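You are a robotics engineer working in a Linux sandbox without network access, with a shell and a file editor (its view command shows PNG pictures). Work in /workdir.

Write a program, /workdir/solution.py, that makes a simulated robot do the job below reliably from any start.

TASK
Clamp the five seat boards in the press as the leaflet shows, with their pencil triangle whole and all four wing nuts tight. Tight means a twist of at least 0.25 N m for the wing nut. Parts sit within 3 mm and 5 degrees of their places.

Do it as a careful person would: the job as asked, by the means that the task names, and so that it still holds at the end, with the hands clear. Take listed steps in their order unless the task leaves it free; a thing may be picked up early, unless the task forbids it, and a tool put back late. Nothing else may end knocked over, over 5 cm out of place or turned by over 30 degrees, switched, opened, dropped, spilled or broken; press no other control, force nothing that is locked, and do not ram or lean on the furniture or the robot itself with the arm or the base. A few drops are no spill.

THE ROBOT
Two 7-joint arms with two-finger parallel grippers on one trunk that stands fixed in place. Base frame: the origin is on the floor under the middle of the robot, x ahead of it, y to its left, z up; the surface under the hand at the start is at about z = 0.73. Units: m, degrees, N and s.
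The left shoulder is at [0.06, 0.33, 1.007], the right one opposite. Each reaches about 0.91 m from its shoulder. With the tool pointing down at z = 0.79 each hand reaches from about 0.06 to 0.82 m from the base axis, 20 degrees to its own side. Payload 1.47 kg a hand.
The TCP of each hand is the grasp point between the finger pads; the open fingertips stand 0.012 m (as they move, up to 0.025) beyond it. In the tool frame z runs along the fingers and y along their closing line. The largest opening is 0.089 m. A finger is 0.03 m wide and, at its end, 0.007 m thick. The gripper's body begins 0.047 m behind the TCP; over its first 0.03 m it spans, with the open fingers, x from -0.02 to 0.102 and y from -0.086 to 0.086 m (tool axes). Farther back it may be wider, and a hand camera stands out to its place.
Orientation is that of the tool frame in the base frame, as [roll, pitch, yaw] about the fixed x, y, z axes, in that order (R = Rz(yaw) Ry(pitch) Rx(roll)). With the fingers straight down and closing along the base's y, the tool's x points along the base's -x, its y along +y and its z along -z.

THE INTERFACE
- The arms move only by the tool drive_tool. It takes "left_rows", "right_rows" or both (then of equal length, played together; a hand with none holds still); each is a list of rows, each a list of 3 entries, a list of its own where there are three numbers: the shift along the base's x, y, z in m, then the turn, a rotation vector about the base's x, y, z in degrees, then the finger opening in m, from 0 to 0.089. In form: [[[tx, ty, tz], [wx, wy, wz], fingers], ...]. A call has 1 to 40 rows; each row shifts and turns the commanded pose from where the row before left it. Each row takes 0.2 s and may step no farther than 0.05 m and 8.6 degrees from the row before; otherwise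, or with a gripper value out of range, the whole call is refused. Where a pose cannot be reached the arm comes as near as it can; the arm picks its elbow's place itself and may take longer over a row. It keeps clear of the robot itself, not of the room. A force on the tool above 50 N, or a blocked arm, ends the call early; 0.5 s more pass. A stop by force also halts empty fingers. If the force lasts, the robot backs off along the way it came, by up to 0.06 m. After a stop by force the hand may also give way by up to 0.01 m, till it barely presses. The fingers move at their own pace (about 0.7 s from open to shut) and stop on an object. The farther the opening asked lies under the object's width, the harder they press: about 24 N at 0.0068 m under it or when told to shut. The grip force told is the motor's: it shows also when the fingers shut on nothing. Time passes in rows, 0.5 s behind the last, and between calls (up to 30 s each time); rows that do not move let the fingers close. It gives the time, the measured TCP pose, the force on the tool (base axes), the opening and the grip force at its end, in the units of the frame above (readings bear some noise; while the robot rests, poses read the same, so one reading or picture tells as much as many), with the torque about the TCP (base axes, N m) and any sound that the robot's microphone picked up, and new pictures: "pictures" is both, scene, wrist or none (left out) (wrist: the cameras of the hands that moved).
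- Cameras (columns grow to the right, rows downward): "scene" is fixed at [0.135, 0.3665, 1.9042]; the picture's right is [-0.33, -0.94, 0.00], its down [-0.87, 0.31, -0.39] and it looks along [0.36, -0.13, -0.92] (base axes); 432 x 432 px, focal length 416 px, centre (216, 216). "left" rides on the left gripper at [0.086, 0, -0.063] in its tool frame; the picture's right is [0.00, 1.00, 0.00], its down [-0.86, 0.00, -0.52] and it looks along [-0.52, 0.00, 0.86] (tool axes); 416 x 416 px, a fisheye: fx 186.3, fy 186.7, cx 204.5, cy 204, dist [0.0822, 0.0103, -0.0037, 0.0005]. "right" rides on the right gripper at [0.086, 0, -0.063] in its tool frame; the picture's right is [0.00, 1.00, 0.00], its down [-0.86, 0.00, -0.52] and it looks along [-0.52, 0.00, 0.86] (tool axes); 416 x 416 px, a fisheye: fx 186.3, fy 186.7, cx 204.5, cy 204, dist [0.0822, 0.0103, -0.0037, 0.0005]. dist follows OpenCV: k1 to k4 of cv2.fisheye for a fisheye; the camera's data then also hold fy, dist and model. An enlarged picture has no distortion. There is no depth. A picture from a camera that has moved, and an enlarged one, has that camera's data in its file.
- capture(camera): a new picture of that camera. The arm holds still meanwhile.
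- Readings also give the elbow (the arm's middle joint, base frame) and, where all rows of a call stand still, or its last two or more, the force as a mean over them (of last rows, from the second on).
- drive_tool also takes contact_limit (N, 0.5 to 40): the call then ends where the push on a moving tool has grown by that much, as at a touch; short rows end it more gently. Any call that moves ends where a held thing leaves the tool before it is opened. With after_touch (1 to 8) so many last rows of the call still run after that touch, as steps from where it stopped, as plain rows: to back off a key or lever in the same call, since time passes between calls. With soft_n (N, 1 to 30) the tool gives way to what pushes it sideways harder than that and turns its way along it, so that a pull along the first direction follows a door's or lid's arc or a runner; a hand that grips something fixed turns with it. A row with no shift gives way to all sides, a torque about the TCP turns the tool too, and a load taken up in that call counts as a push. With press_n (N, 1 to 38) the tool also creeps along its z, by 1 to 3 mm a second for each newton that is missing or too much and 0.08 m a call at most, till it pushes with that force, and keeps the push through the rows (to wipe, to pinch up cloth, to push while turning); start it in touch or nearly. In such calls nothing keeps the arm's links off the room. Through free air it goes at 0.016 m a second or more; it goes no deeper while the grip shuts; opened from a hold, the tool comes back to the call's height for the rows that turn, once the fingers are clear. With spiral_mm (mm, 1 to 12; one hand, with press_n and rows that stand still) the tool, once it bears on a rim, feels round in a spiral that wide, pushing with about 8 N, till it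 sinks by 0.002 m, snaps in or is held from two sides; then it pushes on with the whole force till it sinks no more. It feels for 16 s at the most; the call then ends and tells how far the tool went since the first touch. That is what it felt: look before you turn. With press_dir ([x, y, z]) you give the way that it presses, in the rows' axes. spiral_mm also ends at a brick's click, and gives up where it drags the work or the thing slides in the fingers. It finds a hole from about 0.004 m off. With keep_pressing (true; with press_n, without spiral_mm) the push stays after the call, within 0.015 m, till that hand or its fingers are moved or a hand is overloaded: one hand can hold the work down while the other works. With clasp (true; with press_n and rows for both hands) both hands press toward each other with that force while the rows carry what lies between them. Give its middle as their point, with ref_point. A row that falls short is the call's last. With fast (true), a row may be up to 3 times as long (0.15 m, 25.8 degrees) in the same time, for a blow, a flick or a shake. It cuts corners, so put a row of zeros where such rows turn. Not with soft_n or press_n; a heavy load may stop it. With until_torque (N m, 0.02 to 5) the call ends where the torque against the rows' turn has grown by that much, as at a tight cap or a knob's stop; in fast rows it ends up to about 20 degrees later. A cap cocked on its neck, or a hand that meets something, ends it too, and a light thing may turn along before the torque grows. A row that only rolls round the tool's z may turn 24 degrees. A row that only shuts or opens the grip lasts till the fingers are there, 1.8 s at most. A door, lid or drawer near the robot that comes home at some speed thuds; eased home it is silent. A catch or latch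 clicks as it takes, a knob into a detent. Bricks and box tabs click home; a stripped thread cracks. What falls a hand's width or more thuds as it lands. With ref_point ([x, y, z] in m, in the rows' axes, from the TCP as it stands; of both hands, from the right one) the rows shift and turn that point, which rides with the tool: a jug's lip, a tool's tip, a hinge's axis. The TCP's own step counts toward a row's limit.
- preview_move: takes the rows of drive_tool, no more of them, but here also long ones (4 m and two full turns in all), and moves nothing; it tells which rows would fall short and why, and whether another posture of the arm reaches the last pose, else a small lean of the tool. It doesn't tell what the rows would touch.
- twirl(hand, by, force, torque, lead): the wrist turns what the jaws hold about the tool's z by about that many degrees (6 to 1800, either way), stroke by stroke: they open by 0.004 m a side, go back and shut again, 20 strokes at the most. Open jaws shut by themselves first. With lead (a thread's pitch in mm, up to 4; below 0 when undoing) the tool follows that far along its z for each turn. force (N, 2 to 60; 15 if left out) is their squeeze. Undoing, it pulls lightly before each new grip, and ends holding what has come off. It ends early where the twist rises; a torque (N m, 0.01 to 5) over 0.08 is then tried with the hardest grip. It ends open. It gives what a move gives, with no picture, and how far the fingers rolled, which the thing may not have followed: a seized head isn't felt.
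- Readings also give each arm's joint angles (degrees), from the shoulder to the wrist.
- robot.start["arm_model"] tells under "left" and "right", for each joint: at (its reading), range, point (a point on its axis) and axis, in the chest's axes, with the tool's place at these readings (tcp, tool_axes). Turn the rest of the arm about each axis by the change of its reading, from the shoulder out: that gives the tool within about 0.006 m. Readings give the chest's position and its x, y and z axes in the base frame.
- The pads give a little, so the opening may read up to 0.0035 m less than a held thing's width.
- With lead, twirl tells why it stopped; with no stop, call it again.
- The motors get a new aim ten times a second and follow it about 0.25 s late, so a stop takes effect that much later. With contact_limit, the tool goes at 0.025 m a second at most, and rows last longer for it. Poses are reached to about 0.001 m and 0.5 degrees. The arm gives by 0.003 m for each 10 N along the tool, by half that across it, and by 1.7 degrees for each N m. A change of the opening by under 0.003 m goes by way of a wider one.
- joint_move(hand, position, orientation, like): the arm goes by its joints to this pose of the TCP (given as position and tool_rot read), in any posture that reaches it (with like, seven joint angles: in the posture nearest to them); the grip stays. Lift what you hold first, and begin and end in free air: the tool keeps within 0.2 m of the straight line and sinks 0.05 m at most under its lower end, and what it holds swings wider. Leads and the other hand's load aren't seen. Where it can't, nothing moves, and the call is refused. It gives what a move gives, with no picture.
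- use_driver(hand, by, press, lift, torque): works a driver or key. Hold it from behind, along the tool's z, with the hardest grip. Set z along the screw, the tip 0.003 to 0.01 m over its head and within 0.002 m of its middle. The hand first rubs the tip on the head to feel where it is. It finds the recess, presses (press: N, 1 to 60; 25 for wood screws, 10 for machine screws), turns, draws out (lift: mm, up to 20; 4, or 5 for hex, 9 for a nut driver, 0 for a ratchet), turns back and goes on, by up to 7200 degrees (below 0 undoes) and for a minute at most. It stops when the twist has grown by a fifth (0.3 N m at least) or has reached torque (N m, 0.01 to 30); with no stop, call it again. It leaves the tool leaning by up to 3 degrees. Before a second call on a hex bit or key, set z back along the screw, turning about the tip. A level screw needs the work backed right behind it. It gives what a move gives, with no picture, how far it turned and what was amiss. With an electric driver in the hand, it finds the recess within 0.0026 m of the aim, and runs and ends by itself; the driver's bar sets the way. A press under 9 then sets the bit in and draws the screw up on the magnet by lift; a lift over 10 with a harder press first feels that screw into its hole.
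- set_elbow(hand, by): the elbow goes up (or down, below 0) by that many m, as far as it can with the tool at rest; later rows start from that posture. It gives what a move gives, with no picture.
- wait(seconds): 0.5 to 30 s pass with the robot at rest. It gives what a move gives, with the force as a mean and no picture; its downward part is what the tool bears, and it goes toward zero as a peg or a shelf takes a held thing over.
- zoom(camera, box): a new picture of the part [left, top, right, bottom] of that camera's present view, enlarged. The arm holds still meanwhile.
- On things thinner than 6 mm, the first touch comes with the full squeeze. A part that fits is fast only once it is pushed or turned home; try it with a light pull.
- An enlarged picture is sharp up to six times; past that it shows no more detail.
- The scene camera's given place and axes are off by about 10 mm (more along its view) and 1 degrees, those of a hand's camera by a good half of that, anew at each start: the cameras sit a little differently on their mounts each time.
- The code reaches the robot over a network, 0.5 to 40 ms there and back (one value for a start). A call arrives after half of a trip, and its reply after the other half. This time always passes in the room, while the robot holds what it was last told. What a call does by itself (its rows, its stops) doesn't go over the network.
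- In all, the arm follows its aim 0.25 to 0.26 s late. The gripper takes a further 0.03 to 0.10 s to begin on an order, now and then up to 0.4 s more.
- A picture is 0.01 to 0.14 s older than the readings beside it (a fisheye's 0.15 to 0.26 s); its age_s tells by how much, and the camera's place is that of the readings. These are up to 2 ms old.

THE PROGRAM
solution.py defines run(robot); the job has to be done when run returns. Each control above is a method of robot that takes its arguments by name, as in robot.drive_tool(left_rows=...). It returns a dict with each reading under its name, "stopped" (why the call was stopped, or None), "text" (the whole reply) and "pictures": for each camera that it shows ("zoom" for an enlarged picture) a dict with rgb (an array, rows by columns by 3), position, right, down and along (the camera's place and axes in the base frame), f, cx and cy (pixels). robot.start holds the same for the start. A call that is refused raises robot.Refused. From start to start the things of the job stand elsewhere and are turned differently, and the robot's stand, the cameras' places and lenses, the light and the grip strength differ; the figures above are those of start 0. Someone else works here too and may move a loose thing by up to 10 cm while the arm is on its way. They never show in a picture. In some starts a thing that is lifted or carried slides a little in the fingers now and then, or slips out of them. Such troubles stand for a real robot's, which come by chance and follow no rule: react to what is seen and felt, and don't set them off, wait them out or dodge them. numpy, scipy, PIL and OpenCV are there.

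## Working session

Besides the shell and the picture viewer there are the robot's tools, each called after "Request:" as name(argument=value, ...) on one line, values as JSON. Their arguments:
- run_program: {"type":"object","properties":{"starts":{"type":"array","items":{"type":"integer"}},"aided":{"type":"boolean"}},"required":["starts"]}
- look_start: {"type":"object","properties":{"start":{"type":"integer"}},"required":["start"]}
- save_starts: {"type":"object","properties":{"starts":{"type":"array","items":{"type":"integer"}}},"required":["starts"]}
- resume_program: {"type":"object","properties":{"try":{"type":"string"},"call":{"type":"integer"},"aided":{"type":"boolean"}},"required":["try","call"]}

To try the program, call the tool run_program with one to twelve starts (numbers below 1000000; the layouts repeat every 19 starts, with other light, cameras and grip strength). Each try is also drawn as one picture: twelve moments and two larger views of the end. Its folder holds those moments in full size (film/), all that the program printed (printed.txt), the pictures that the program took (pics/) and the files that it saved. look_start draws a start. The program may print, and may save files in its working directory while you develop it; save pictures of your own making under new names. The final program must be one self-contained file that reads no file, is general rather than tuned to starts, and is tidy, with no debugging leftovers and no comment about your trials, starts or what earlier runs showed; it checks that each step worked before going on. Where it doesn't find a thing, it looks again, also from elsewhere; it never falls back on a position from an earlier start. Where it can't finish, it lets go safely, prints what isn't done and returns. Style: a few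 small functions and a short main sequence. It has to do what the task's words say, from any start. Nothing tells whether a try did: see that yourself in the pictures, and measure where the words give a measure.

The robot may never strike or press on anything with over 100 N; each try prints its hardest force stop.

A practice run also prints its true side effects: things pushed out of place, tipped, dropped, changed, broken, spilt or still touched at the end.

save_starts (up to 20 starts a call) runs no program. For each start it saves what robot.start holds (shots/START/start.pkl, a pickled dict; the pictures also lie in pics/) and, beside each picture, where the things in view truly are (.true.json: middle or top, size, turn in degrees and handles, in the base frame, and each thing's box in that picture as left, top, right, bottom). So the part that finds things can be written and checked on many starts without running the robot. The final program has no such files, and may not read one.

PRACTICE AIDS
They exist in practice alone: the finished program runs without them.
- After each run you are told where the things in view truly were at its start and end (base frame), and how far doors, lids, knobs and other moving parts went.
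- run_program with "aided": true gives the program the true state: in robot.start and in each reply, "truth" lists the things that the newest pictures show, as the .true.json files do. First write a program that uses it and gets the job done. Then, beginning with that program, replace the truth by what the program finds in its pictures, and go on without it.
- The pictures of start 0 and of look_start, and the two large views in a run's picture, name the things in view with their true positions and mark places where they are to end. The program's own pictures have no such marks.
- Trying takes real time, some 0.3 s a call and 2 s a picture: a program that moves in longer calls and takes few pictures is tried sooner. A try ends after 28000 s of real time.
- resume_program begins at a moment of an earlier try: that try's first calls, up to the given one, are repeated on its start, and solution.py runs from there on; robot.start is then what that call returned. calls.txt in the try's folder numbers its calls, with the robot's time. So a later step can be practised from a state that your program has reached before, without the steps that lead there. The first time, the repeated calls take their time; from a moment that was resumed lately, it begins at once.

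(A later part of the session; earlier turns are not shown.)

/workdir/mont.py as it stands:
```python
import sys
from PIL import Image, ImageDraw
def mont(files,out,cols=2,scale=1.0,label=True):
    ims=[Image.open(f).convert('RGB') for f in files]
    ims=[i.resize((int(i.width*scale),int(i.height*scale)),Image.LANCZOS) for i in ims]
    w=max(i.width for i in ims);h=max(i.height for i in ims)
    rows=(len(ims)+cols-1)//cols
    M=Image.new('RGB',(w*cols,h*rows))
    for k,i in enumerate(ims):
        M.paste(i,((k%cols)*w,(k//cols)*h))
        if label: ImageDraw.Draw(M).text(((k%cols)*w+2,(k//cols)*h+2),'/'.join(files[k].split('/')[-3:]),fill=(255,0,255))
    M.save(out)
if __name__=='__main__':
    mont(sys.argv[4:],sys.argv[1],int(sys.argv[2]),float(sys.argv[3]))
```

Request:
run_program(starts=[0])

```text
start 0: the program ran to its end; ended at 32 s after 33 calls; force stops 0; side effects: none; picture: runs/003_start0/film.png
truly, at the start (base frame, m): seat board middle [0.654, 0.53, 0.74], turned 6.0 degrees; seat board middle [0.807, 0.587, 0.74], turned -3.0 degrees; seat board middle [0.404, 0.156, 0.74], turned -169.0 degrees; seat board middle [0.726, 0.535, 0.74], turned 180.0 degrees; seat board middle [0.467, 0.523, 0.74], turned -125.0 degrees; wedge block middle [0.908, -0.218, 0.753], turned 23.0 degrees; clamping bar middle [0.657, -0.031, 0.743], turned 0.0 degrees; clamping bar middle [0.74, -0.094, 0.743], turned 3.0 degrees; thick washer middle [0.759, -0.163, 0.734], turned 165.0 degrees; thick washer middle [0.454, -0.012, 0.734], turned -164.0 degrees; thick washer middle [0.42, -0.174, 0.734], turned -110.0 degrees; thick washer middle [0.584, -0.332, 0.734], turned -67.0 degrees; wing nut middle [0.333, -0.017, 0.741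], turned 95.0 degrees; wing nut middle [0.61, -0.252, 0.741], turned -63.0 degrees; wing nut middle [0.492, -0.127, 0.741], turned 174.0 degrees; wing nut middle [0.398, -0.236, 0.741], turned 53.0 degrees
truly, at the end (base frame, m): seat board middle [0.654, 0.53, 0.74], turned 6.0 degrees; seat board middle [0.807, 0.587, 0.74], turned -3.0 degrees; seat board middle [0.404, 0.156, 0.74], turned -169.0 degrees; seat board middle [0.726, 0.535, 0.74], turned 180.0 degrees; seat board middle [0.467, 0.523, 0.74], turned -125.0 degrees; wedge block middle [0.908, -0.218, 0.753], turned 23.0 degrees; clamping bar middle [0.657, -0.031, 0.743], turned 0.0 degrees; clamping bar middle [0.74, -0.094, 0.743], turned 3.0 degrees; thick washer middle [0.759, -0.163, 0.734], turned 165.0 degrees; thick washer middle [0.454, -0.012, 0.734], turned -164.0 degrees; thick washer middle [0.42, -0.174, 0.734], turned -110.0 degrees; thick washer middle [0.584, -0.332, 0.734], turned -67.0 degrees; wing nut middle [0.333, -0.017, 0.741], turned 95.0 degrees; wing nut middle [0.61, -0.252, 0.741], turned -63.0 degrees; wing nut middle [0.492, -0.127, 0.741], turned 174.0 degrees; wing nut middle [0.398, -0.236, 0.741], turned 53.0 degrees
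ngles: [34.2, -44.8, -32.4, 133.4, -22.2, 86.9, -168.7]
right_elbow: [-0.0684, -0.4514, 1.244]
left joints allow a turn about the tool's z of: [90.0, -280.0]
chest position: [-0.0, -0.0001, 1.0069]
chest axes: [[1.0, 0.0, 0.0001], [0.0, 1.0, 0.0], [-0.0001, 0.0, 1.0]]
  still [0.621, 0.199, 0.9999] [-179.9, -0.1, -90.1] [-0.1, -0.4, -0.3]
  pic 2 1.44 ['stopped', 'text', 'taken', 'pictures'] taken
  pic 3 0.65 ['stopped', 'text', '1.62 times; it has an f, cx and cy of its own', 'pictures'] 1.62 times; it has an f, cx and cy of its own
left go [0.6, 0.2, 1.0] 90 err [-0.1  0.1  0.8] [179.8, 0.0, 0.1] [64.9, 29.9, -66.6, 90.4, 28.0, 78.3, -4.7] None 16.8
  still [0.6, 0.2005, 1.0009] [179.9, 0.1, -0.1] [-0.1, -0.7, -0.4]
  pic 4 1.34 ['stopped', 'text', 'taken', 'pictures'] taken
  pic 5 0.68 ['stopped', 'text', '1.62 times; it has an f, cx and cy of its own', 'pictures'] 1.62 times; it has an f, cx and cy of its own
left go [0.6, 0.2, 1.0] 90 err [ 0.   0.1 -0.9] [179.8, -0.2, 90.1] [70.6, 41.9, -81.4, 89.5, 41.4, 84.4, 77.4] None 20.7
  still [0.6001, 0.1998, 0.9989] [179.8, -0.2, 90.0] [0.2, -0.1, 0.1]
  pic 6 1.18 ['stopped', 'text', 'taken', 'pictures'] taken
  pic 7 0.66 ['stopped', 'text', '1.62 times; it has an f, cx and cy of its own', 'pictures'] 1.62 times; it has an f, cx and cy of its own
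left go [0.6, 0.2, 0.87] 0 err [-0.3  1.2 -0.5] [179.9, -0.2, 90.0] [70.2, 49.8, -73.9, 101.4, 51.0, 70.3, 71.8] None 23.0
  still [0.5994, 0.2007, 0.8699] [179.8, -0.2, 90.0] [-0.7, 0.0, -0.6]
  pic 8 0.83 ['stopped', 'text', 'taken', 'pictures'] taken
  pic 9 0.65 ['stopped', 'text', '1.62 times; it has an f, cx and cy of its own', 'pictures'] 1.62 times; it has an f, cx and cy of its own
left go [0.5999 0.2007 0.8699] 0 err [ 0.2 -0.3  0. ] [179.9, -0.2, 90.0] [70.2, 49.8, -73.9, 101.2, 51.0, 70.3, 71.9] None 24.7
left go [0.6006 0.2004 0.8699] 0 err [-0.7  0.   0.2] [179.8, -0.2, 90.0] [70.3, 49.8, -73.9, 101.3, 51.0, 70.3, 71.8] None 25.4
left go [0.6004 0.2004 0.8701] 0 err [ 0.7 -0.2 -0.2] [179.9, -0.2, 90.0] [70.0, 49.9, -73.8, 101.0, 51.0, 70.4, 71.9] None 26.2
left go [0.6, 0.2, 0.87] -180 err [ 0.9 -0.4 -0.1] [179.9, 0.1, -90.2] [50.9, 29.1, -43.3, 103.4, 23.3, 57.0, -92.0] None 31.3
  still [0.6012, 0.2001, 0.8702] [179.9, 0.1, -89.9] [0.0, 0.4, 0.4]
  pic 10 0.84 ['stopped', 'text', 'taken', 'pictures'] taken
  pic 11 0.57 ['stopped', 'text', '1.62 times; it has an f, cx and cy of its own', 'pictures'] 1.62 times; it has an f, cx and cy of its own
```

```bash
cd /workdir; grep -v -e "^left_" -e "^right_" -e "^chest" runs/003_start0/printed.txt | head -24 | cut -c1-900; python mont.py m.png 4 1.0 $(ls runs/003_start0/pics/0*.png | tail -12)
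```

```text
/workdir/runs/003_start0 True
right go [0.35, -0.4, 1.05] 0 err [-0.1  1.5  1.8] [180.0, 0.0, 180.0] [34.1, -44.9, -32.4, 133.5, -22.3, 86.9, -168.7] None 3.1
clock: 3.1
right joints allow a turn about the tool's z of: [360.0, -70.0]
left go [0.62, 0.2, 1.0] 0 err [-0.7  0.7  0.5] [180.0, 0.0, 180.0] [40.2, 22.6, -34.1, 85.9, 12.9, 75.4, -175.2] None 5.6
  still [0.6193, 0.2008, 1.0006] [180.0, 0.0, 180.0] [0.6, -0.5, 0.3]
  still [0.6193, 0.2008, 1.0005] [180.0, 0.0, 180.0] [0.3, 0.1, 0.6]
  still [0.6193, 0.2008, 1.0005] [180.0, 0.0, 180.0] [0.0, -0.7, 0.1]
  pic 0 0.99 ['stopped', 'text', 'taken', 'pictures'] taken
  pic 1 0.62 ['stopped', 'text', '1.62 times; it has an f, cx and cy of its own', 'pictures'] 1.62 times; it has an f, cx and cy of its own
{'stopped': None, 'text': 'every row is in reach', 'every row is in reach': '', 'pictures': {}}
left hand would fall short: row 1 (row 1: joint 7 at its end (1 is at the shoulder); short by 0.0 m and 44.0 degrees; another posture of the arm reaches the last pose)
left hand would fall short: row 3, 4, 5 (row 3: the arm is stretched; short by 0.018 m and 0.0 degrees; no clear posture reaches the last pose from here)
left go [0.62, 0.2, 1.0] 90 err [ 0.9 -1.   0. ] [-179.9, -0.1, -90.1] [50.7, 27.0, -49.0, 85.2, 20.7, 77.0, -89.9] None 12.9
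clock: 12.9
left joints allow a turn about the tool's z of: [90.0, -280.0]
  still [0.621, 0.199, 0.9999] [-179.9, -0.1, -90.1] [-0.1, -0.4, -0.3]
  pic 2 1.44 ['stopped', 'text', 'taken', 'pictures'] taken
  pic 3 0.65 ['stopped', 'text', '1.62 times; it has an f, cx and cy of its own', 'pictures'] 1.62 times; it has an f, cx and cy of its own
left go [0.6, 0.2, 1.0] 90 err [-0.1  0.1  0.8] [179.8, 0.0, 0.1] [64.9, 29.9, -66.6, 90.4, 28.0, 78.3, -4.7] None 16.8
  still [0.6, 0.2005, 1.0009] [179.9, 0.1, -0.1] [-0.1, -0.7, -0.4]
  pic 4 1.34 ['stopped', 'text', 'taken', 'pictures'] taken
  pic 5 0.68 ['stopped', 'text', '1.62 times; it has an f, cx and cy of its own', 'pictures'] 1.62 times; it has an f, cx and cy of its own
left go [0.6, 0.2, 1.0] 90 err [ 0.   0.1 -0.9] [179.8, -0.2, 90.1] [70.6, 41.9, -81.4, 89.5, 41.4, 84.4, 77.4] None 20.7
```

View /workdir/m.png

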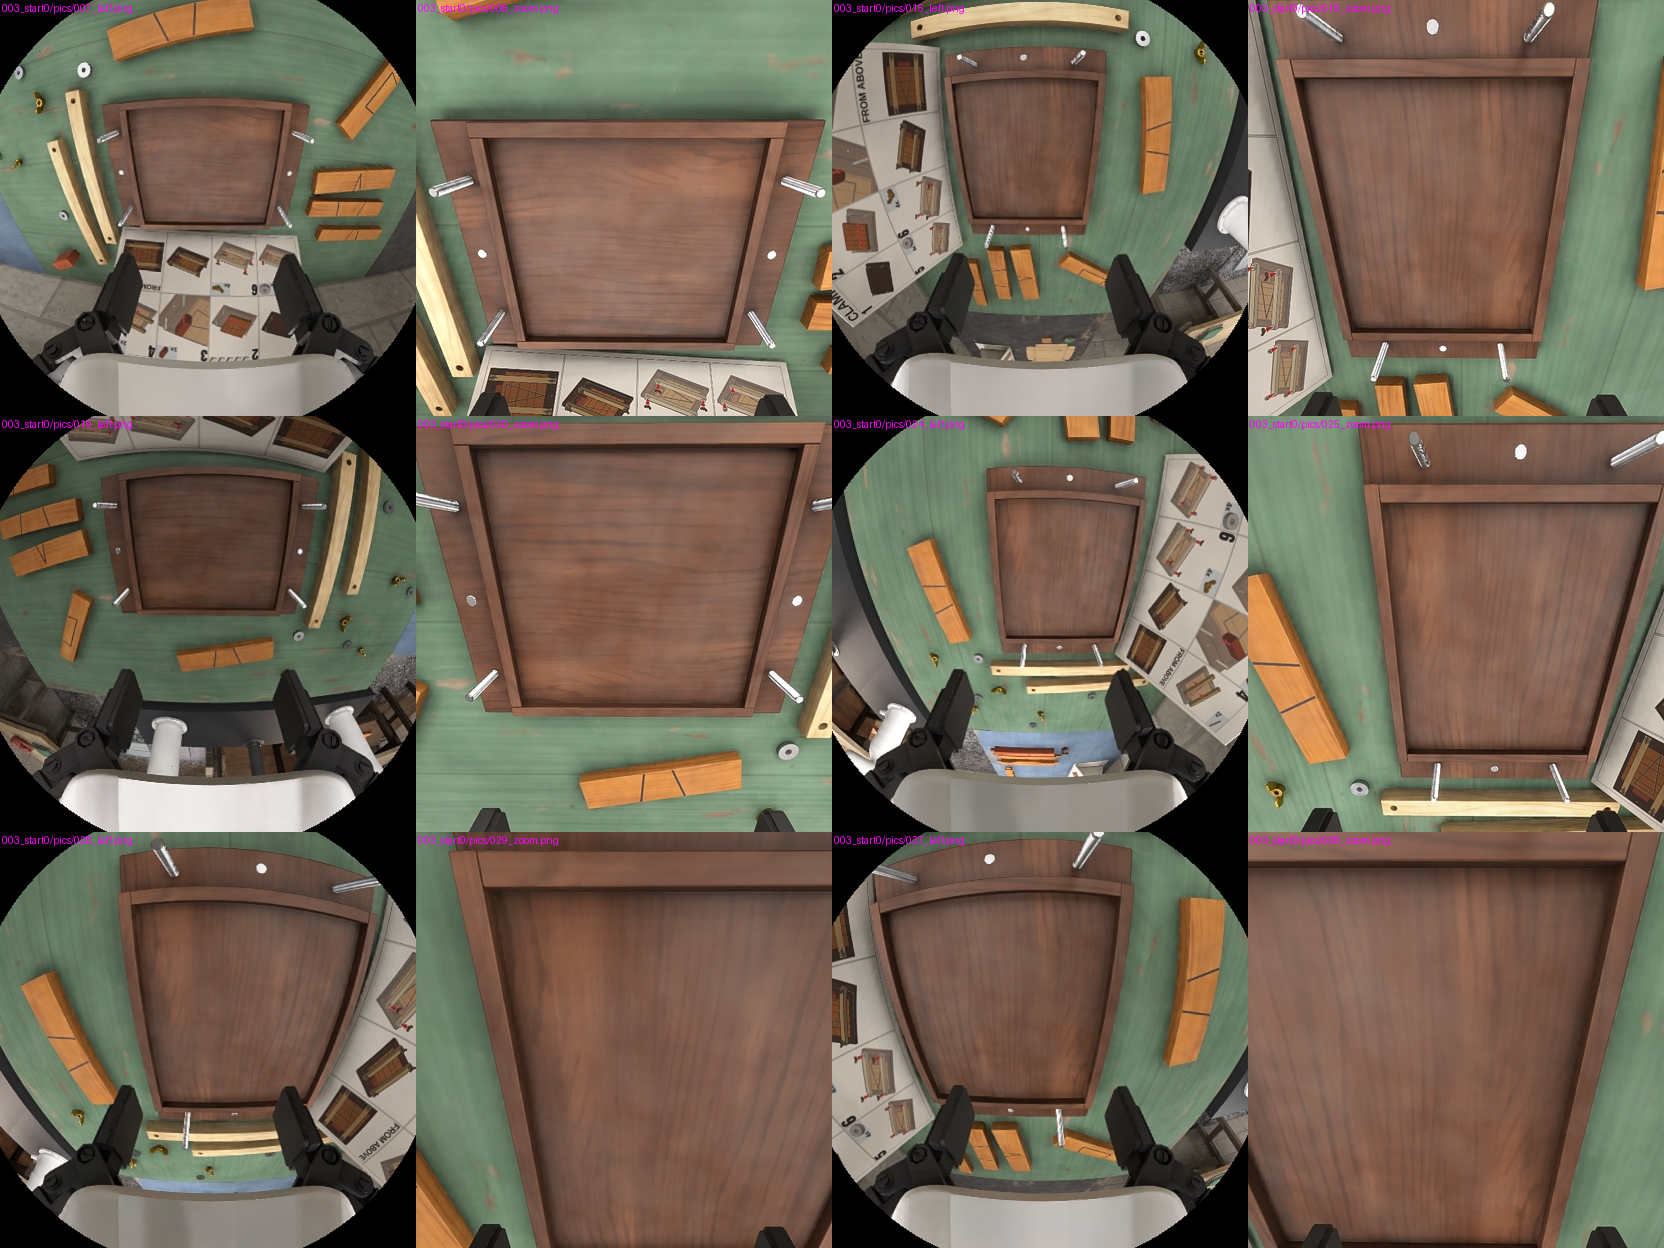

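```bash
cd /workdir; python - <<'E'
import pickle,numpy as np
from scipy.spatial.transform import Rotation as Rot
np.set_printoptions(precision=4,suppress=True,linewidth=150)
L=pickle.load(open('runs/003_start0/log.pkl','rb'))
for h,box,p,r in L:
    R=Rot.from_euler('xyz',r[h+'_tool_rot'],degrees=True).as_matrix()
    print(R.T@(p['position']-r[h+'_position']),R.T@p['right'],R.T@p['along'],p['f'],p['cx'],p['cy'])
for s in range(6):
  d=pickle.load(open(f'shots/{s}/start.pkl','rb'))
  for h in ['left','right']:
    p=d['pictures'][h];r=d
    R=Rot.from_euler('xyz',r[h+'_tool_rot'],degrees=True).as_matrix()
    print(s,h,R.T@(p['position']-r[h+'_position']),R.T@p['right'],R.T@p['along'],p['f'],p['fy'],p['cx'],p['cy'],p['dist'],p['rgb'].shape)
E
```

```text
[ 0.0857 -0.0014 -0.0621] [-0.0006  1.      0.0006] [-0.5182 -0.0009  0.8552] 186.3 204.5 204.0
[ 0.0857 -0.0014 -0.0621] [-0.0006  1.      0.0006] [-0.5182 -0.0009  0.8552] 301.2 209.0 307.4
[ 0.0873 -0.0004 -0.0619] [-0.0001  1.      0.0005] [-0.5167 -0.0004  0.8562] 186.3 204.5 204.0
[ 0.0873 -0.0004 -0.0619] [-0.0001  1.      0.0005] [-0.5167 -0.0004  0.8562] 301.2 209.0 307.4
[ 0.0865  0.0013 -0.0619] [ 0.0003  1.     -0.0014] [-0.5155  0.0013  0.8569] 186.3 204.5 204.0
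[ 0.0865  0.0013 -0.0619] [ 0.0003  1.     -0.0014] [-0.5155  0.0013  0.8569] 301.2 209.0 307.4
[ 0.0851  0.0004 -0.0617] [-0.0002  1.     -0.0002] [-0.5185  0.0001  0.8551] 186.3 204.5 204.0
[ 0.0851  0.0004 -0.0617] [-0.0002  1.     -0.0002] [-0.5186  0.0001  0.8551] 301.2 209.0 307.4
[ 0.0852  0.0005 -0.0616] [-0.0003  1.     -0.0002] [-0.5186  0.      0.855 ] 186.3 204.5 204.0
[ 0.0852  0.0005 -0.0616] [-0.0003  1.     -0.0002] [-0.5186  0.      0.855 ] 301.2 209.0 307.4
[ 0.0874 -0.0003 -0.0619] [-0.0006  1.      0.0014] [-0.5166 -0.0016  0.8563] 186.3 204.5 204.0
[ 0.0874 -0.0003 -0.0619] [-0.0006  1.      0.0014] [-0.5166 -0.0016  0.8563] 301.2 209.0 307.4
0 left [ 0.086  -0.0011 -0.0619] [-0.0004  1.      0.0005] [-0.5179 -0.0007  0.8554] 186.3 186.7 204.5 204.0 [ 0.0822  0.0103 -0.0037  0.0005] (416, 416, 3)
0 right [ 0.0869  0.0008 -0.0641] [-0.0004  1.      0.0008] [-0.5179 -0.001   0.8554] 186.3 186.7 204.5 204.0 [ 0.0822  0.0103 -0.0037  0.0005] (416, 416, 3)
1 left [ 0.087   0.0006 -0.0621] [-0.0002  1.      0.0005] [-0.5165 -0.0005  0.8563] 186.3 186.7 204.5 204.0 [ 0.0822  0.0103 -0.0037  0.0005] (416, 416, 3)
1 right [ 0.0853 -0.     -0.0642] [0.0001 1.     0.0003] [-0.5165 -0.0002  0.8563] 186.3 186.7 204.5 204.0 [ 0.0822  0.0103 -0.0037  0.0005] (416, 416, 3)
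2 left [ 0.0873 -0.0003 -0.0616] [0.0018 1.     0.    ] [-0.5169  0.0009  0.856 ] 186.3 186.7 204.5 204.0 [ 0.0822  0.0103 -0.0037  0.0005] (416, 416, 3)
2 right [ 0.0853  0.001  -0.0639] [0.0014 1.     0.0002] [-0.5175  0.0006  0.8557] 186.3 186.7 204.5 204.0 [ 0.0822  0.0103 -0.0037  0.0005] (416, 416, 3)
3 left [ 0.087  -0.0006 -0.0621] [0.0002 1.     0.001 ] [-0.5177 -0.0008  0.8555] 186.3 186.7 204.5 204.0 [ 0.0822  0.0103 -0.0037  0.0005] (416, 416, 3)
3 right [ 0.0856  0.0007 -0.0639] [0.0016 1.     0.0012] [-0.517  -0.0001  0.8559] 186.3 186.7 204.5 204.0 [ 0.0822  0.0103 -0.0037  0.0005] (416, 416, 3)
4 left [ 0.0867  0.0007 -0.0621] [-0.0005  1.      0.0014] [-0.5159 -0.0015  0.8566] 186.3 186.7 204.5 204.0 [ 0.0822  0.0103 -0.0037  0.0005] (416, 416, 3)
4 right [ 0.0854 -0.0002 -0.0639] [0.0001 1.     0.0016] [-0.5164 -0.0014  0.8564] 186.3 186.7 204.5 204.0 [ 0.0822  0.0103 -0.0037  0.0005] (416, 416, 3)
5 left [ 0.0869  0.0008 -0.0619] [ 0.0001  1.     -0.001 ] [-0.5172  0.0008  0.8559] 186.3 186.7 204.5 204.0 [ 0.0822  0.0103 -0.0037  0.0005] (416, 416, 3)
5 right [ 0.0853 -0.0006 -0.0638] [-0.0005  1.     -0.0005] [-0.5169  0.0001  0.8561] 186.3 186.7 204.5 204.0 [ 0.0822  0.0103 -0.0037  0.0005] (416, 416, 3)
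```

```bash
cd /workdir; cat > dev.py <<'E'
import pickle,numpy as np,cv2,json
from scipy.spatial.transform import Rotation as Rot
from scipy.optimize import least_squares
from PIL import Image
np.set_printoptions(precision=4,suppress=True,linewidth=170)
class View:
    def __init__(s,p,fix=np.zeros(6)):
        s.p=p; s.rgb=p['rgb']; s.f=p['f']; s.fy=p.get('fy',p['f']); s.c=np.array([p['cx'],p['cy']]); s.dist=p.get('dist') if p.get('model')=='fisheye' else None
        s.R0=Rot.from_matrix(np.array([p['right'],p['down'],p['along']]).T).as_matrix(); s.t0=np.array(p['position'])
        s.set(fix)
    def set(s,fix):
        s.R=s.R0@Rot.from_rotvec(fix[3:6]).as_matrix(); s.t=s.t0+s.R0@fix[:3]
    def project(s,X):
        Q=(X-s.t)@s.R
        if s.dist is None: xy=Q[...,:2]/np.maximum(Q[...,2:],1e-6)
        else:
            r=np.hypot(Q[...,0],Q[...,1])+1e-12; th=np.arctan2(r,Q[...,2]); k=s.dist; t2=th*th
            xy=Q[...,:2]*(th*(1+t2*(k[0]+t2*(k[1]+t2*(k[2]+t2*k[3]))))/r)[...,None]
        return xy*[s.f,s.fy]+s.c
    def ray(s,uv):
        xy=(np.asarray(uv,float)-s.c)/[s.f,s.fy]
        if s.dist is None: d=np.concatenate([xy,np.ones_like(xy[...,:1])],-1)
        else:
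            td=np.linalg.norm(xy,axis=-1)+1e-12; th=td.copy(); k=s.dist
            for _ in range(12):
                t2=th*th; th=td/(1+t2*(k[0]+t2*(k[1]+t2*(k[2]+t2*k[3]))))
            d=np.concatenate([xy*(np.sin(th)/td)[...,None],np.cos(th)[...,None]],-1)
        d=d@s.R.T
        return d/np.linalg.norm(d,axis=-1,keepdims=True)
    def at(s,uv,z):
        d=s.ray(uv); return s.t+d*((z-s.t[2])/d[...,2])[...,None]
    def ortho(s,x0,x1,y0,y1,z,res):
        X,Y=np.meshgrid(np.arange(x1,x0,-res),np.arange(y1,y0,-res),indexing='ij')
        uv=s.project(np.stack([X,Y,np.full_like(X,z)],-1)).astype(np.float32)
        return cv2.remap(s.rgb,uv[...,0],uv[...,1],cv2.INTER_CUBIC)
E
python - <<'E'
from dev import *
L=pickle.load(open('runs/003_start0/log.pkl','rb'))
V=[View(p) for h,b,p,r in L]
res=0.001
O=[v.ortho(0.25,0.95,-0.2,0.65,0.74,res) for v in V]
sift=cv2.SIFT_create(contrastThreshold=0.01)
F=[]
for v,o in zip(V,O):
    k,d=sift.detectAndCompute(cv2.cvtColor(o,cv2.COLOR_RGB2GRAY),None)
    P=np.array([[0.95-q.pt[1]*res,0.65-q.pt[0]*res,0.74] for q in k]); F.append((P,v.project(P),d))
M=[]
for i in range(len(V)):
  for j in range(i+1,len(V)):
    if i//2==j//2: continue
    m=cv2.BFMatcher().knnMatch(F[i][2],F[j][2],k=2)
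    g=[(a.queryIdx,a.trainIdx) for a,b in m if a.distance<0.75*b.distance and np.linalg.norm(F[i][0][a.queryIdx]-F[j][0][a.trainIdx])<0.03]
    if g:
        g=np.array(g); M.append((i,j,F[i][1][g[:,0]],F[j][1][g[:,1]]))
print([(m[0],m[1],len(m[2])) for m in M])
def resid(x,mode):
    for k,v in enumerate(V):
        v.set(x)
        if mode==1:
            r=L[k][3]; R=Rot.from_euler('xyz',r['left_tool_rot'],degrees=True).as_matrix()
            v.t=v.t-v.t0+np.array(r['left_position'])+R@[0.086,0,-0.063]
    out=[]
    for i,j,a,b in M:
        da,db=V[i].ray(a+x[6]),V[j].ray(b+x[6]); n=np.cross(da,db); n/=np.linalg.norm(n,axis=1)[:,None]
        out.append(n@(V[j].t-V[i].t)*1000)
    tz=V[0].R0.T@[0,0,1]
    return np.concatenate(out+[[x[:3]@tz*1e4]])
for mode in (0,1):
    s=least_squares(resid,np.zeros(7),args=(mode,),loss='cauchy',f_scale=0.4,x_scale=[1e-3]*6+[0.3])
    print(mode,s.x,np.median(abs(s.fun)),np.median(abs(resid(np.zeros(7),mode))),s.cost)
Image.fromarray(np.vstack([np.hstack(O[0:2]),np.hstack(O[4:6])])).save('m.png')
E
```

```text
[(0, 2, 76), (0, 3, 41), (0, 4, 69), (0, 5, 50), (0, 6, 90), (0, 7, 64), (0, 8, 35), (0, 9, 8), (0, 10, 46), (0, 11, 12), (1, 2, 58), (1, 3, 90), (1, 4, 18), (1, 5, 69), (1, 6, 51), (1, 7, 84), (1, 8, 52), (1, 9, 30), (1, 10, 63), (1, 11, 44), (2, 4, 68), (2, 5, 56), (2, 6, 54), (2, 7, 48), (2, 8, 21), (2, 9, 11), (2, 10, 77), (2, 11, 17), (3, 4, 42), (3, 5, 98), (3, 6, 47), (3, 7, 67), (3, 8, 33), (3, 9, 28), (3, 10, 65), (3, 11, 62), (4, 6, 76), (4, 7, 33), (4, 8, 30), (4, 9, 10), (4, 10, 26), (4, 11, 13), (5, 6, 69), (5, 7, 123), (5, 8, 50), (5, 9, 30), (5, 10, 73), (5, 11, 51), (6, 8, 104), (6, 9, 18), (6, 10, 31), (6, 11, 14), (7, 8, 60), (7, 9, 49), (7, 10, 40), (7, 11, 31), (8, 10, 34), (8, 11, 21), (9, 10, 13), (9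, 11, 23)]
0 [-0.0012 -0.007  -0.0043  0.0026 -0.0125 -0.0041  0.6764] 0.4580485684655957 5.558211415748619 322.71114578263126
1 [-0.0023 -0.0071 -0.0043  0.0021 -0.0059 -0.0151  0.6753] 0.46092586407268354 5.4581759162772885 325.68514242057785
```

View /workdir/m.png

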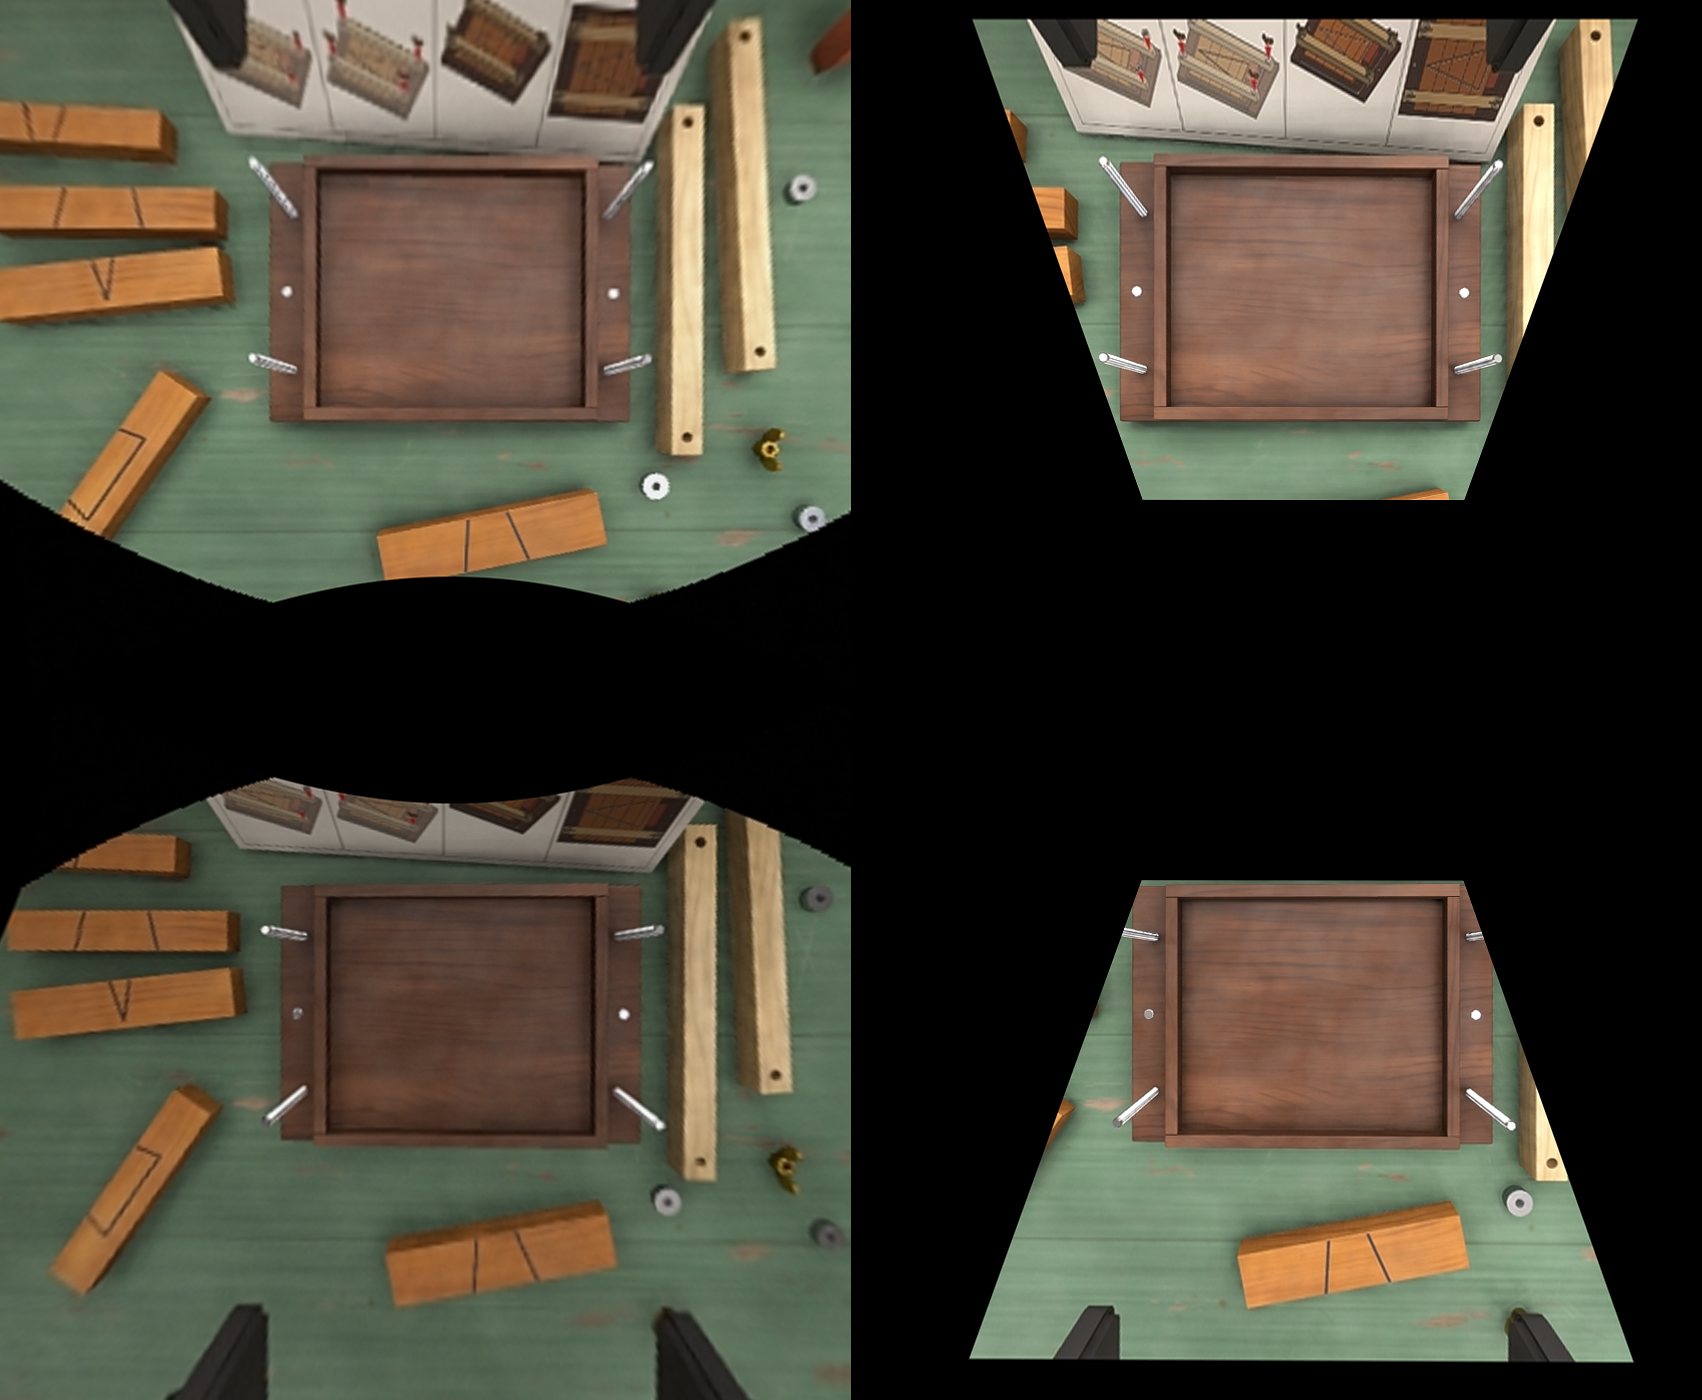

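```bash
cd /workdir; python - <<'E'
from dev import *
from PIL import ImageDraw
ims=[]
for s in range(19):
    d=pickle.load(open(f'shots/{s}/start.pkl','rb'))
    v=View(d['pictures']['left'])
    res=0.003
    o=v.ortho(0.2,1.1,-0.6,0.75,0.745,res)
    f=cv2.GaussianBlur(o.astype(np.float32),(0,0),1)
    m=((f[...,0]>f[...,1]*1.15)&(f[...,0]<f[...,2]*1.9)&(f[...,0]>25)).astype(np.uint8)
    m=cv2.morphologyEx(m,cv2.MORPH_OPEN,np.ones((7,7),np.uint8))
    n,lab,st,c=cv2.connectedComponentsWithStats(m); k=1+np.argmax(st[1:,4])
    (u,w),(a,b),ang=cv2.minAreaRect(np.argwhere(lab==k)[:,::-1].astype(np.float32))
    X,Y=1.1-w*res,0.75-u*res
    def wd(p,sy,z=0.82): 
        return np.hypot(np.hypot(p[0]-0.06,p[1]-sy)-0.076,z+0.247-1.007)
    print(s,round(X,3),round(Y,3),round(a*res,3),round(b*res,3),round(ang,1),'far right stud L,R',np.round([wd((X+.073,Y-.154),.33),wd((X+.073,Y-.154),-.33)],3),'far bar',round(wd((X+.073,Y),.33),3))
    i=Image.fromarray(o); ImageDraw.Draw(i).text((2,2),str(s),fill=(255,0,255)); ims.append(np.array(i))
ims.append(ims[0]*0)
Image.fromarray(np.vstack([np.hstack(ims[i:i+4]) for i in range(0,20,4)])).save('m.png')
E
```

```text
0 0.652 0.222 0.255 0.3 90.0 far right stud L,R [0.641 0.701] far bar 0.6
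1 0.647 0.138 0.264 0.348 90.0 far right stud L,R [0.672 0.658] far bar 0.614
2 0.652 0.042 0.255 0.354 90.0 far right stud L,R [0.725 0.626] far bar 0.651
3 0.689 0.112 0.186 0.397 71.6 far right stud L,R [0.721 0.685] far bar 0.662
4 0.573 0.044 0.135 0.351 77.8 far right stud L,R [0.659 0.553] far bar 0.579
5 0.631 0.203 0.225 0.237 90.0 far right stud L,R [0.629 0.673] far bar 0.583
6 0.653 0.194 0.266 0.343 88.8 far right stud L,R [0.653 0.688] far bar 0.607
7 0.634 0.138 0.197 0.351 79.3 far right stud L,R [0.661 0.647] far bar 0.602
8 0.677 0.147 0.336 0.246 0.0 far right stud L,R [0.694 0.688] far bar 0.641
9 0.652 0.003 0.342 0.255 -0.0 far right stud L,R [0.747 0.615] far bar 0.667
10 0.652 0.089 0.388 0.259 3.1 far right stud L,R [0.7   0.642] far bar 0.634
11 0.597 0.025 0.119 0.327 88.8 far right stud L,R [0.69  0.569] far bar 0.609
12 0.64 0.144 0.342 0.243 0.0 far right stud L,R [0.662 0.654] far bar 0.605
13 0.867 0.106 0.508 0.509 80.8 far right stud L,R [0.884 0.85 ] far bar 0.834
14 0.61 0.15 0.342 0.189 -0.0 far right stud L,R [0.633 0.63 ] far bar 0.575
15 0.583 0.154 0.352 0.118 1.1 far right stud L,R [0.608 0.608] far bar 0.548
16 0.597 0.045 0.12 0.355 89.0 far right stud L,R [0.678 0.576] far bar 0.6
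17 0.637 0.047 0.339 0.225 -0.0 far right stud L,R [0.71  0.613] far bar 0.636
18 0.638 0.093 0.228 0.246 90.0 far right stud L,R [0.686 0.631] far bar 0.62
```

View /workdir/m.png

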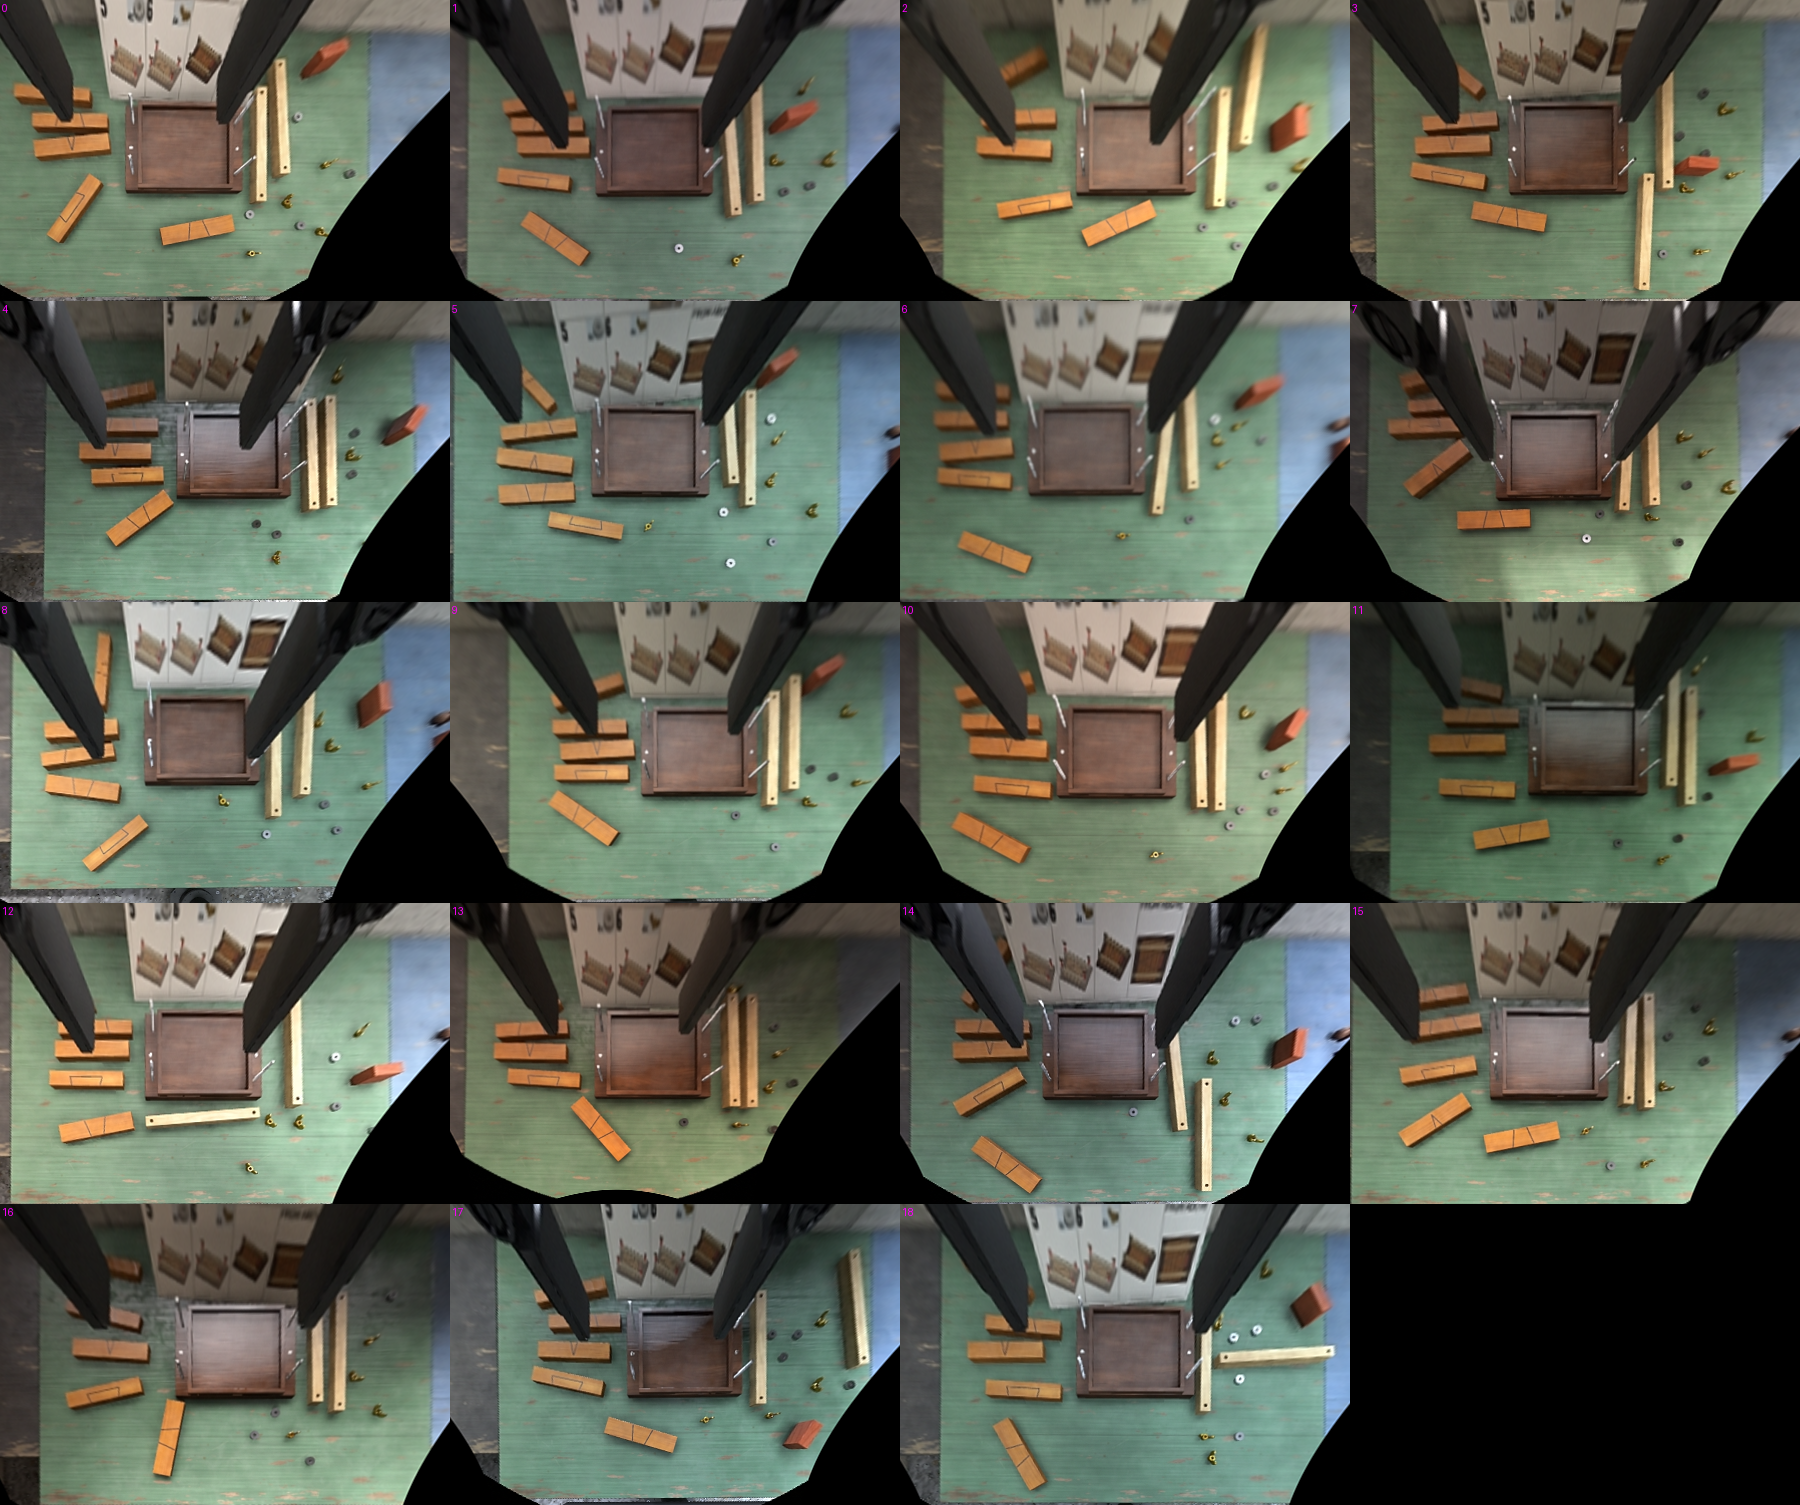

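```bash
cd /workdir; cat > src/x1.py <<'E'
import numpy as np, pickle, time, os
from scipy.spatial.transform import Rotation as Rot
np.set_printoptions(precision=2,suppress=True,linewidth=170)
DOWN=Rot.from_euler('x',180,degrees=True)
def frame(az,lean=(0,0)):
    return Rot.from_rotvec([lean[0],lean[1],0],degrees=True)*Rot.from_euler('z',az,degrees=True)*DOWN
def split(R):
    z=R.apply([0,0,1]); ax=np.cross([0,0,-1],z); s=np.linalg.norm(ax)
    lean=ax/(s+1e-12)*np.degrees(np.arctan2(s,-z[2]))
    x=(Rot.from_rotvec(lean,degrees=True).inv()*R).apply([1,0,0])
    return np.degrees(np.arctan2(x[1],x[0])),lean[:2]
class H:
    def __init__(s,robot,h):
        s.robot=robot;s.h=h;s.log=[];s.w=0.089; s.az=-180 if h=='left' else 180; s.take(robot.start)
    def take(s,r):
        s.r=r;h=s.h
        s.p=np.array(r[h+'_position']); s.R=Rot.from_euler('xyz', r[h+'_tool_rot'], degrees=True)
        az,s.lean=split(s.R); s.az+=(az-s.az+180)%360-180
    def rows(s,rows,**kw):
        s.take(s.robot.drive_tool(**{s.h+'_rows':rows},**kw)); return s.r
    def go(s,p,az=None,lean=(0,0),w=None,step=0.04,rest=1,quiet=False,**kw):
        az=s.az if az is None else az
        if w is not None: s.w=w
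        p=np.array(p,float);lean=np.array(lean,float)
        n=int(max(1,np.ceil(np.linalg.norm(p-s.p)/step),np.ceil((abs(az-s.az)+np.linalg.norm(lean-s.lean))/8)))
        Rs=[frame(s.az+(az-s.az)*k/n,s.lean+(lean-s.lean)*k/n) for k in range(n+1)]
        rows=[[list((p-s.p)/n),list((Rs[k+1]*Rs[k].inv()).as_rotvec(degrees=True)),s.w] for k in range(n)]+[[[0,0,0],[0,0,0],s.w]]*rest
        for k in range(0,len(rows),40):
            s.az+=sum(r[1][2] for r in rows[k:k+40])
            s.rows(rows[k:k+40],**kw)
        if not quiet: print(s.h,'go',p*1000,az,lean,'err',(s.p-p)*1000,(s.R*frame(az,lean).inv()).as_rotvec(degrees=True),s.r[s.h+'_joint angles'],s.r['stopped'],s.r['clock'])
    def pic(s,box=None,tag=''):
        r=s.robot.capture(camera=s.h) if box is None else s.robot.zoom(camera=s.h,box=[float(b) for b in box])
        p=r['pictures'][s.h if box is None else 'zoom']
        s.log.append((s.h,tag,p,{k:v for k,v in s.r.items() if k.startswith(s.h)}))
    def pix(s,X):
        q=s.R.inv().apply(np.array(X)-s.p)-[0.086,0,-0.063]
        c=np.array([q[1],q@[-0.856,0,-0.517],q@[-0.517,0,0.856]])
        r=np.hypot(c[0],c[1]);th=np.arctan2(r,c[2]); return np.array([204.5,204])+186.5*th*(1+0.0822*th**2+0.01*th**4)*c[:2]/r
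    def zoom(s,X,half,tag=''):
        u,v=np.clip(s.pix(X),half,416-half); s.pic([u-half,v-half,u+half,v+half],tag)
E
cat src/x1.py > solution.py; cat >> solution.py <<'E'
def run(robot):
    L,R=H(robot,'left'),H(robot,'right')
    R.go([0.35,-0.4,1.05],160)
    C=np.array([0.65,0.215,0.75])
    for p,az,lean in [([0.62,0.2,1.0],-170,(0,0)),([0.55,0.3,0.98],-110,(-10,0)),([0.62,0.2,1.0],-80,(0,0)),([0.6,0.2,1.02],0,(0,-15)),([0.6,0.15,1.0],70,(10,0)),([0.5,0.25,0.98],20,(0,-25))]:
        L.go(p,az,lean); L.zoom(C,110,'press')
        for sx,sy in [(-1,-1),(1,1),(1,-1),(-1,1)]: L.zoom(C+[sx*0.09,sy*0.14,0.02],45,'corner')
    L.go([0.6,0.25,0.9],0)
    p0=L.p.copy()
    def rel(d,n=1,**kw):
        L.rows([[list(np.array(d)/n),[0,0,0],0.089]]*n+[[[0,0,0],[0,0,0],0.089]],**kw); print('  rel',np.array(d)*1000,(L.p-p0)*1000,L.r['left_tool_rot'],L.r['clock'])
    for i in range(4):
        rel([0.02,0,0]);rel([-0.02,0,0])
    for i in range(3):
        rel([0,0.02,0]);rel([0,-0.02,0])
    for i in range(5): rel([0.0003,0,0])
    for i in range(5): rel([-0.0003,0,0])
    for i in range(5): rel([0,0.0003,0])
    for i in range(5): rel([0,-0.0003,0])
    for i in range(3): rel([0,0,-0.002])
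    for i in range(3): rel([0,0,0.002])
    for p,az,lean in [([0.4,-0.2,1.0],90,(0,0)),([0.5,-0.1,0.95],0,(0,0)),([0.45,-0.2,0.9],-80,(0,0)),([0.55,-0.15,0.9],140,(0,0))]:
        R.go(p,az,lean); R.pic(None,'all'); R.zoom([0.48,-0.15,0.73],90,'parts'); R.zoom([0.492,-0.127,0.74],30,'nut');R.zoom([0.42,-0.174,0.735],30,'washer'); R.zoom([0.503,-0.031,0.75],30,'bar')
    R.go([0.72,-0.2,0.87],100,(0,-30)); R.zoom([0.908,-0.218,0.753],45,'wedge')
    R.go([0.72,-0.3,0.85],150,(0,-30)); R.zoom([0.908,-0.218,0.753],45,'wedge')
    R.go([0.45,-0.236,0.79],150); R.zoom([0.398,-0.236,0.741],45,'nut2');R.zoom([0.492,-0.127,0.74],30,'nut2')
    pickle.dump(L.log+R.log,open('log.pkl','wb'))
E
```

```text
(no output)
```

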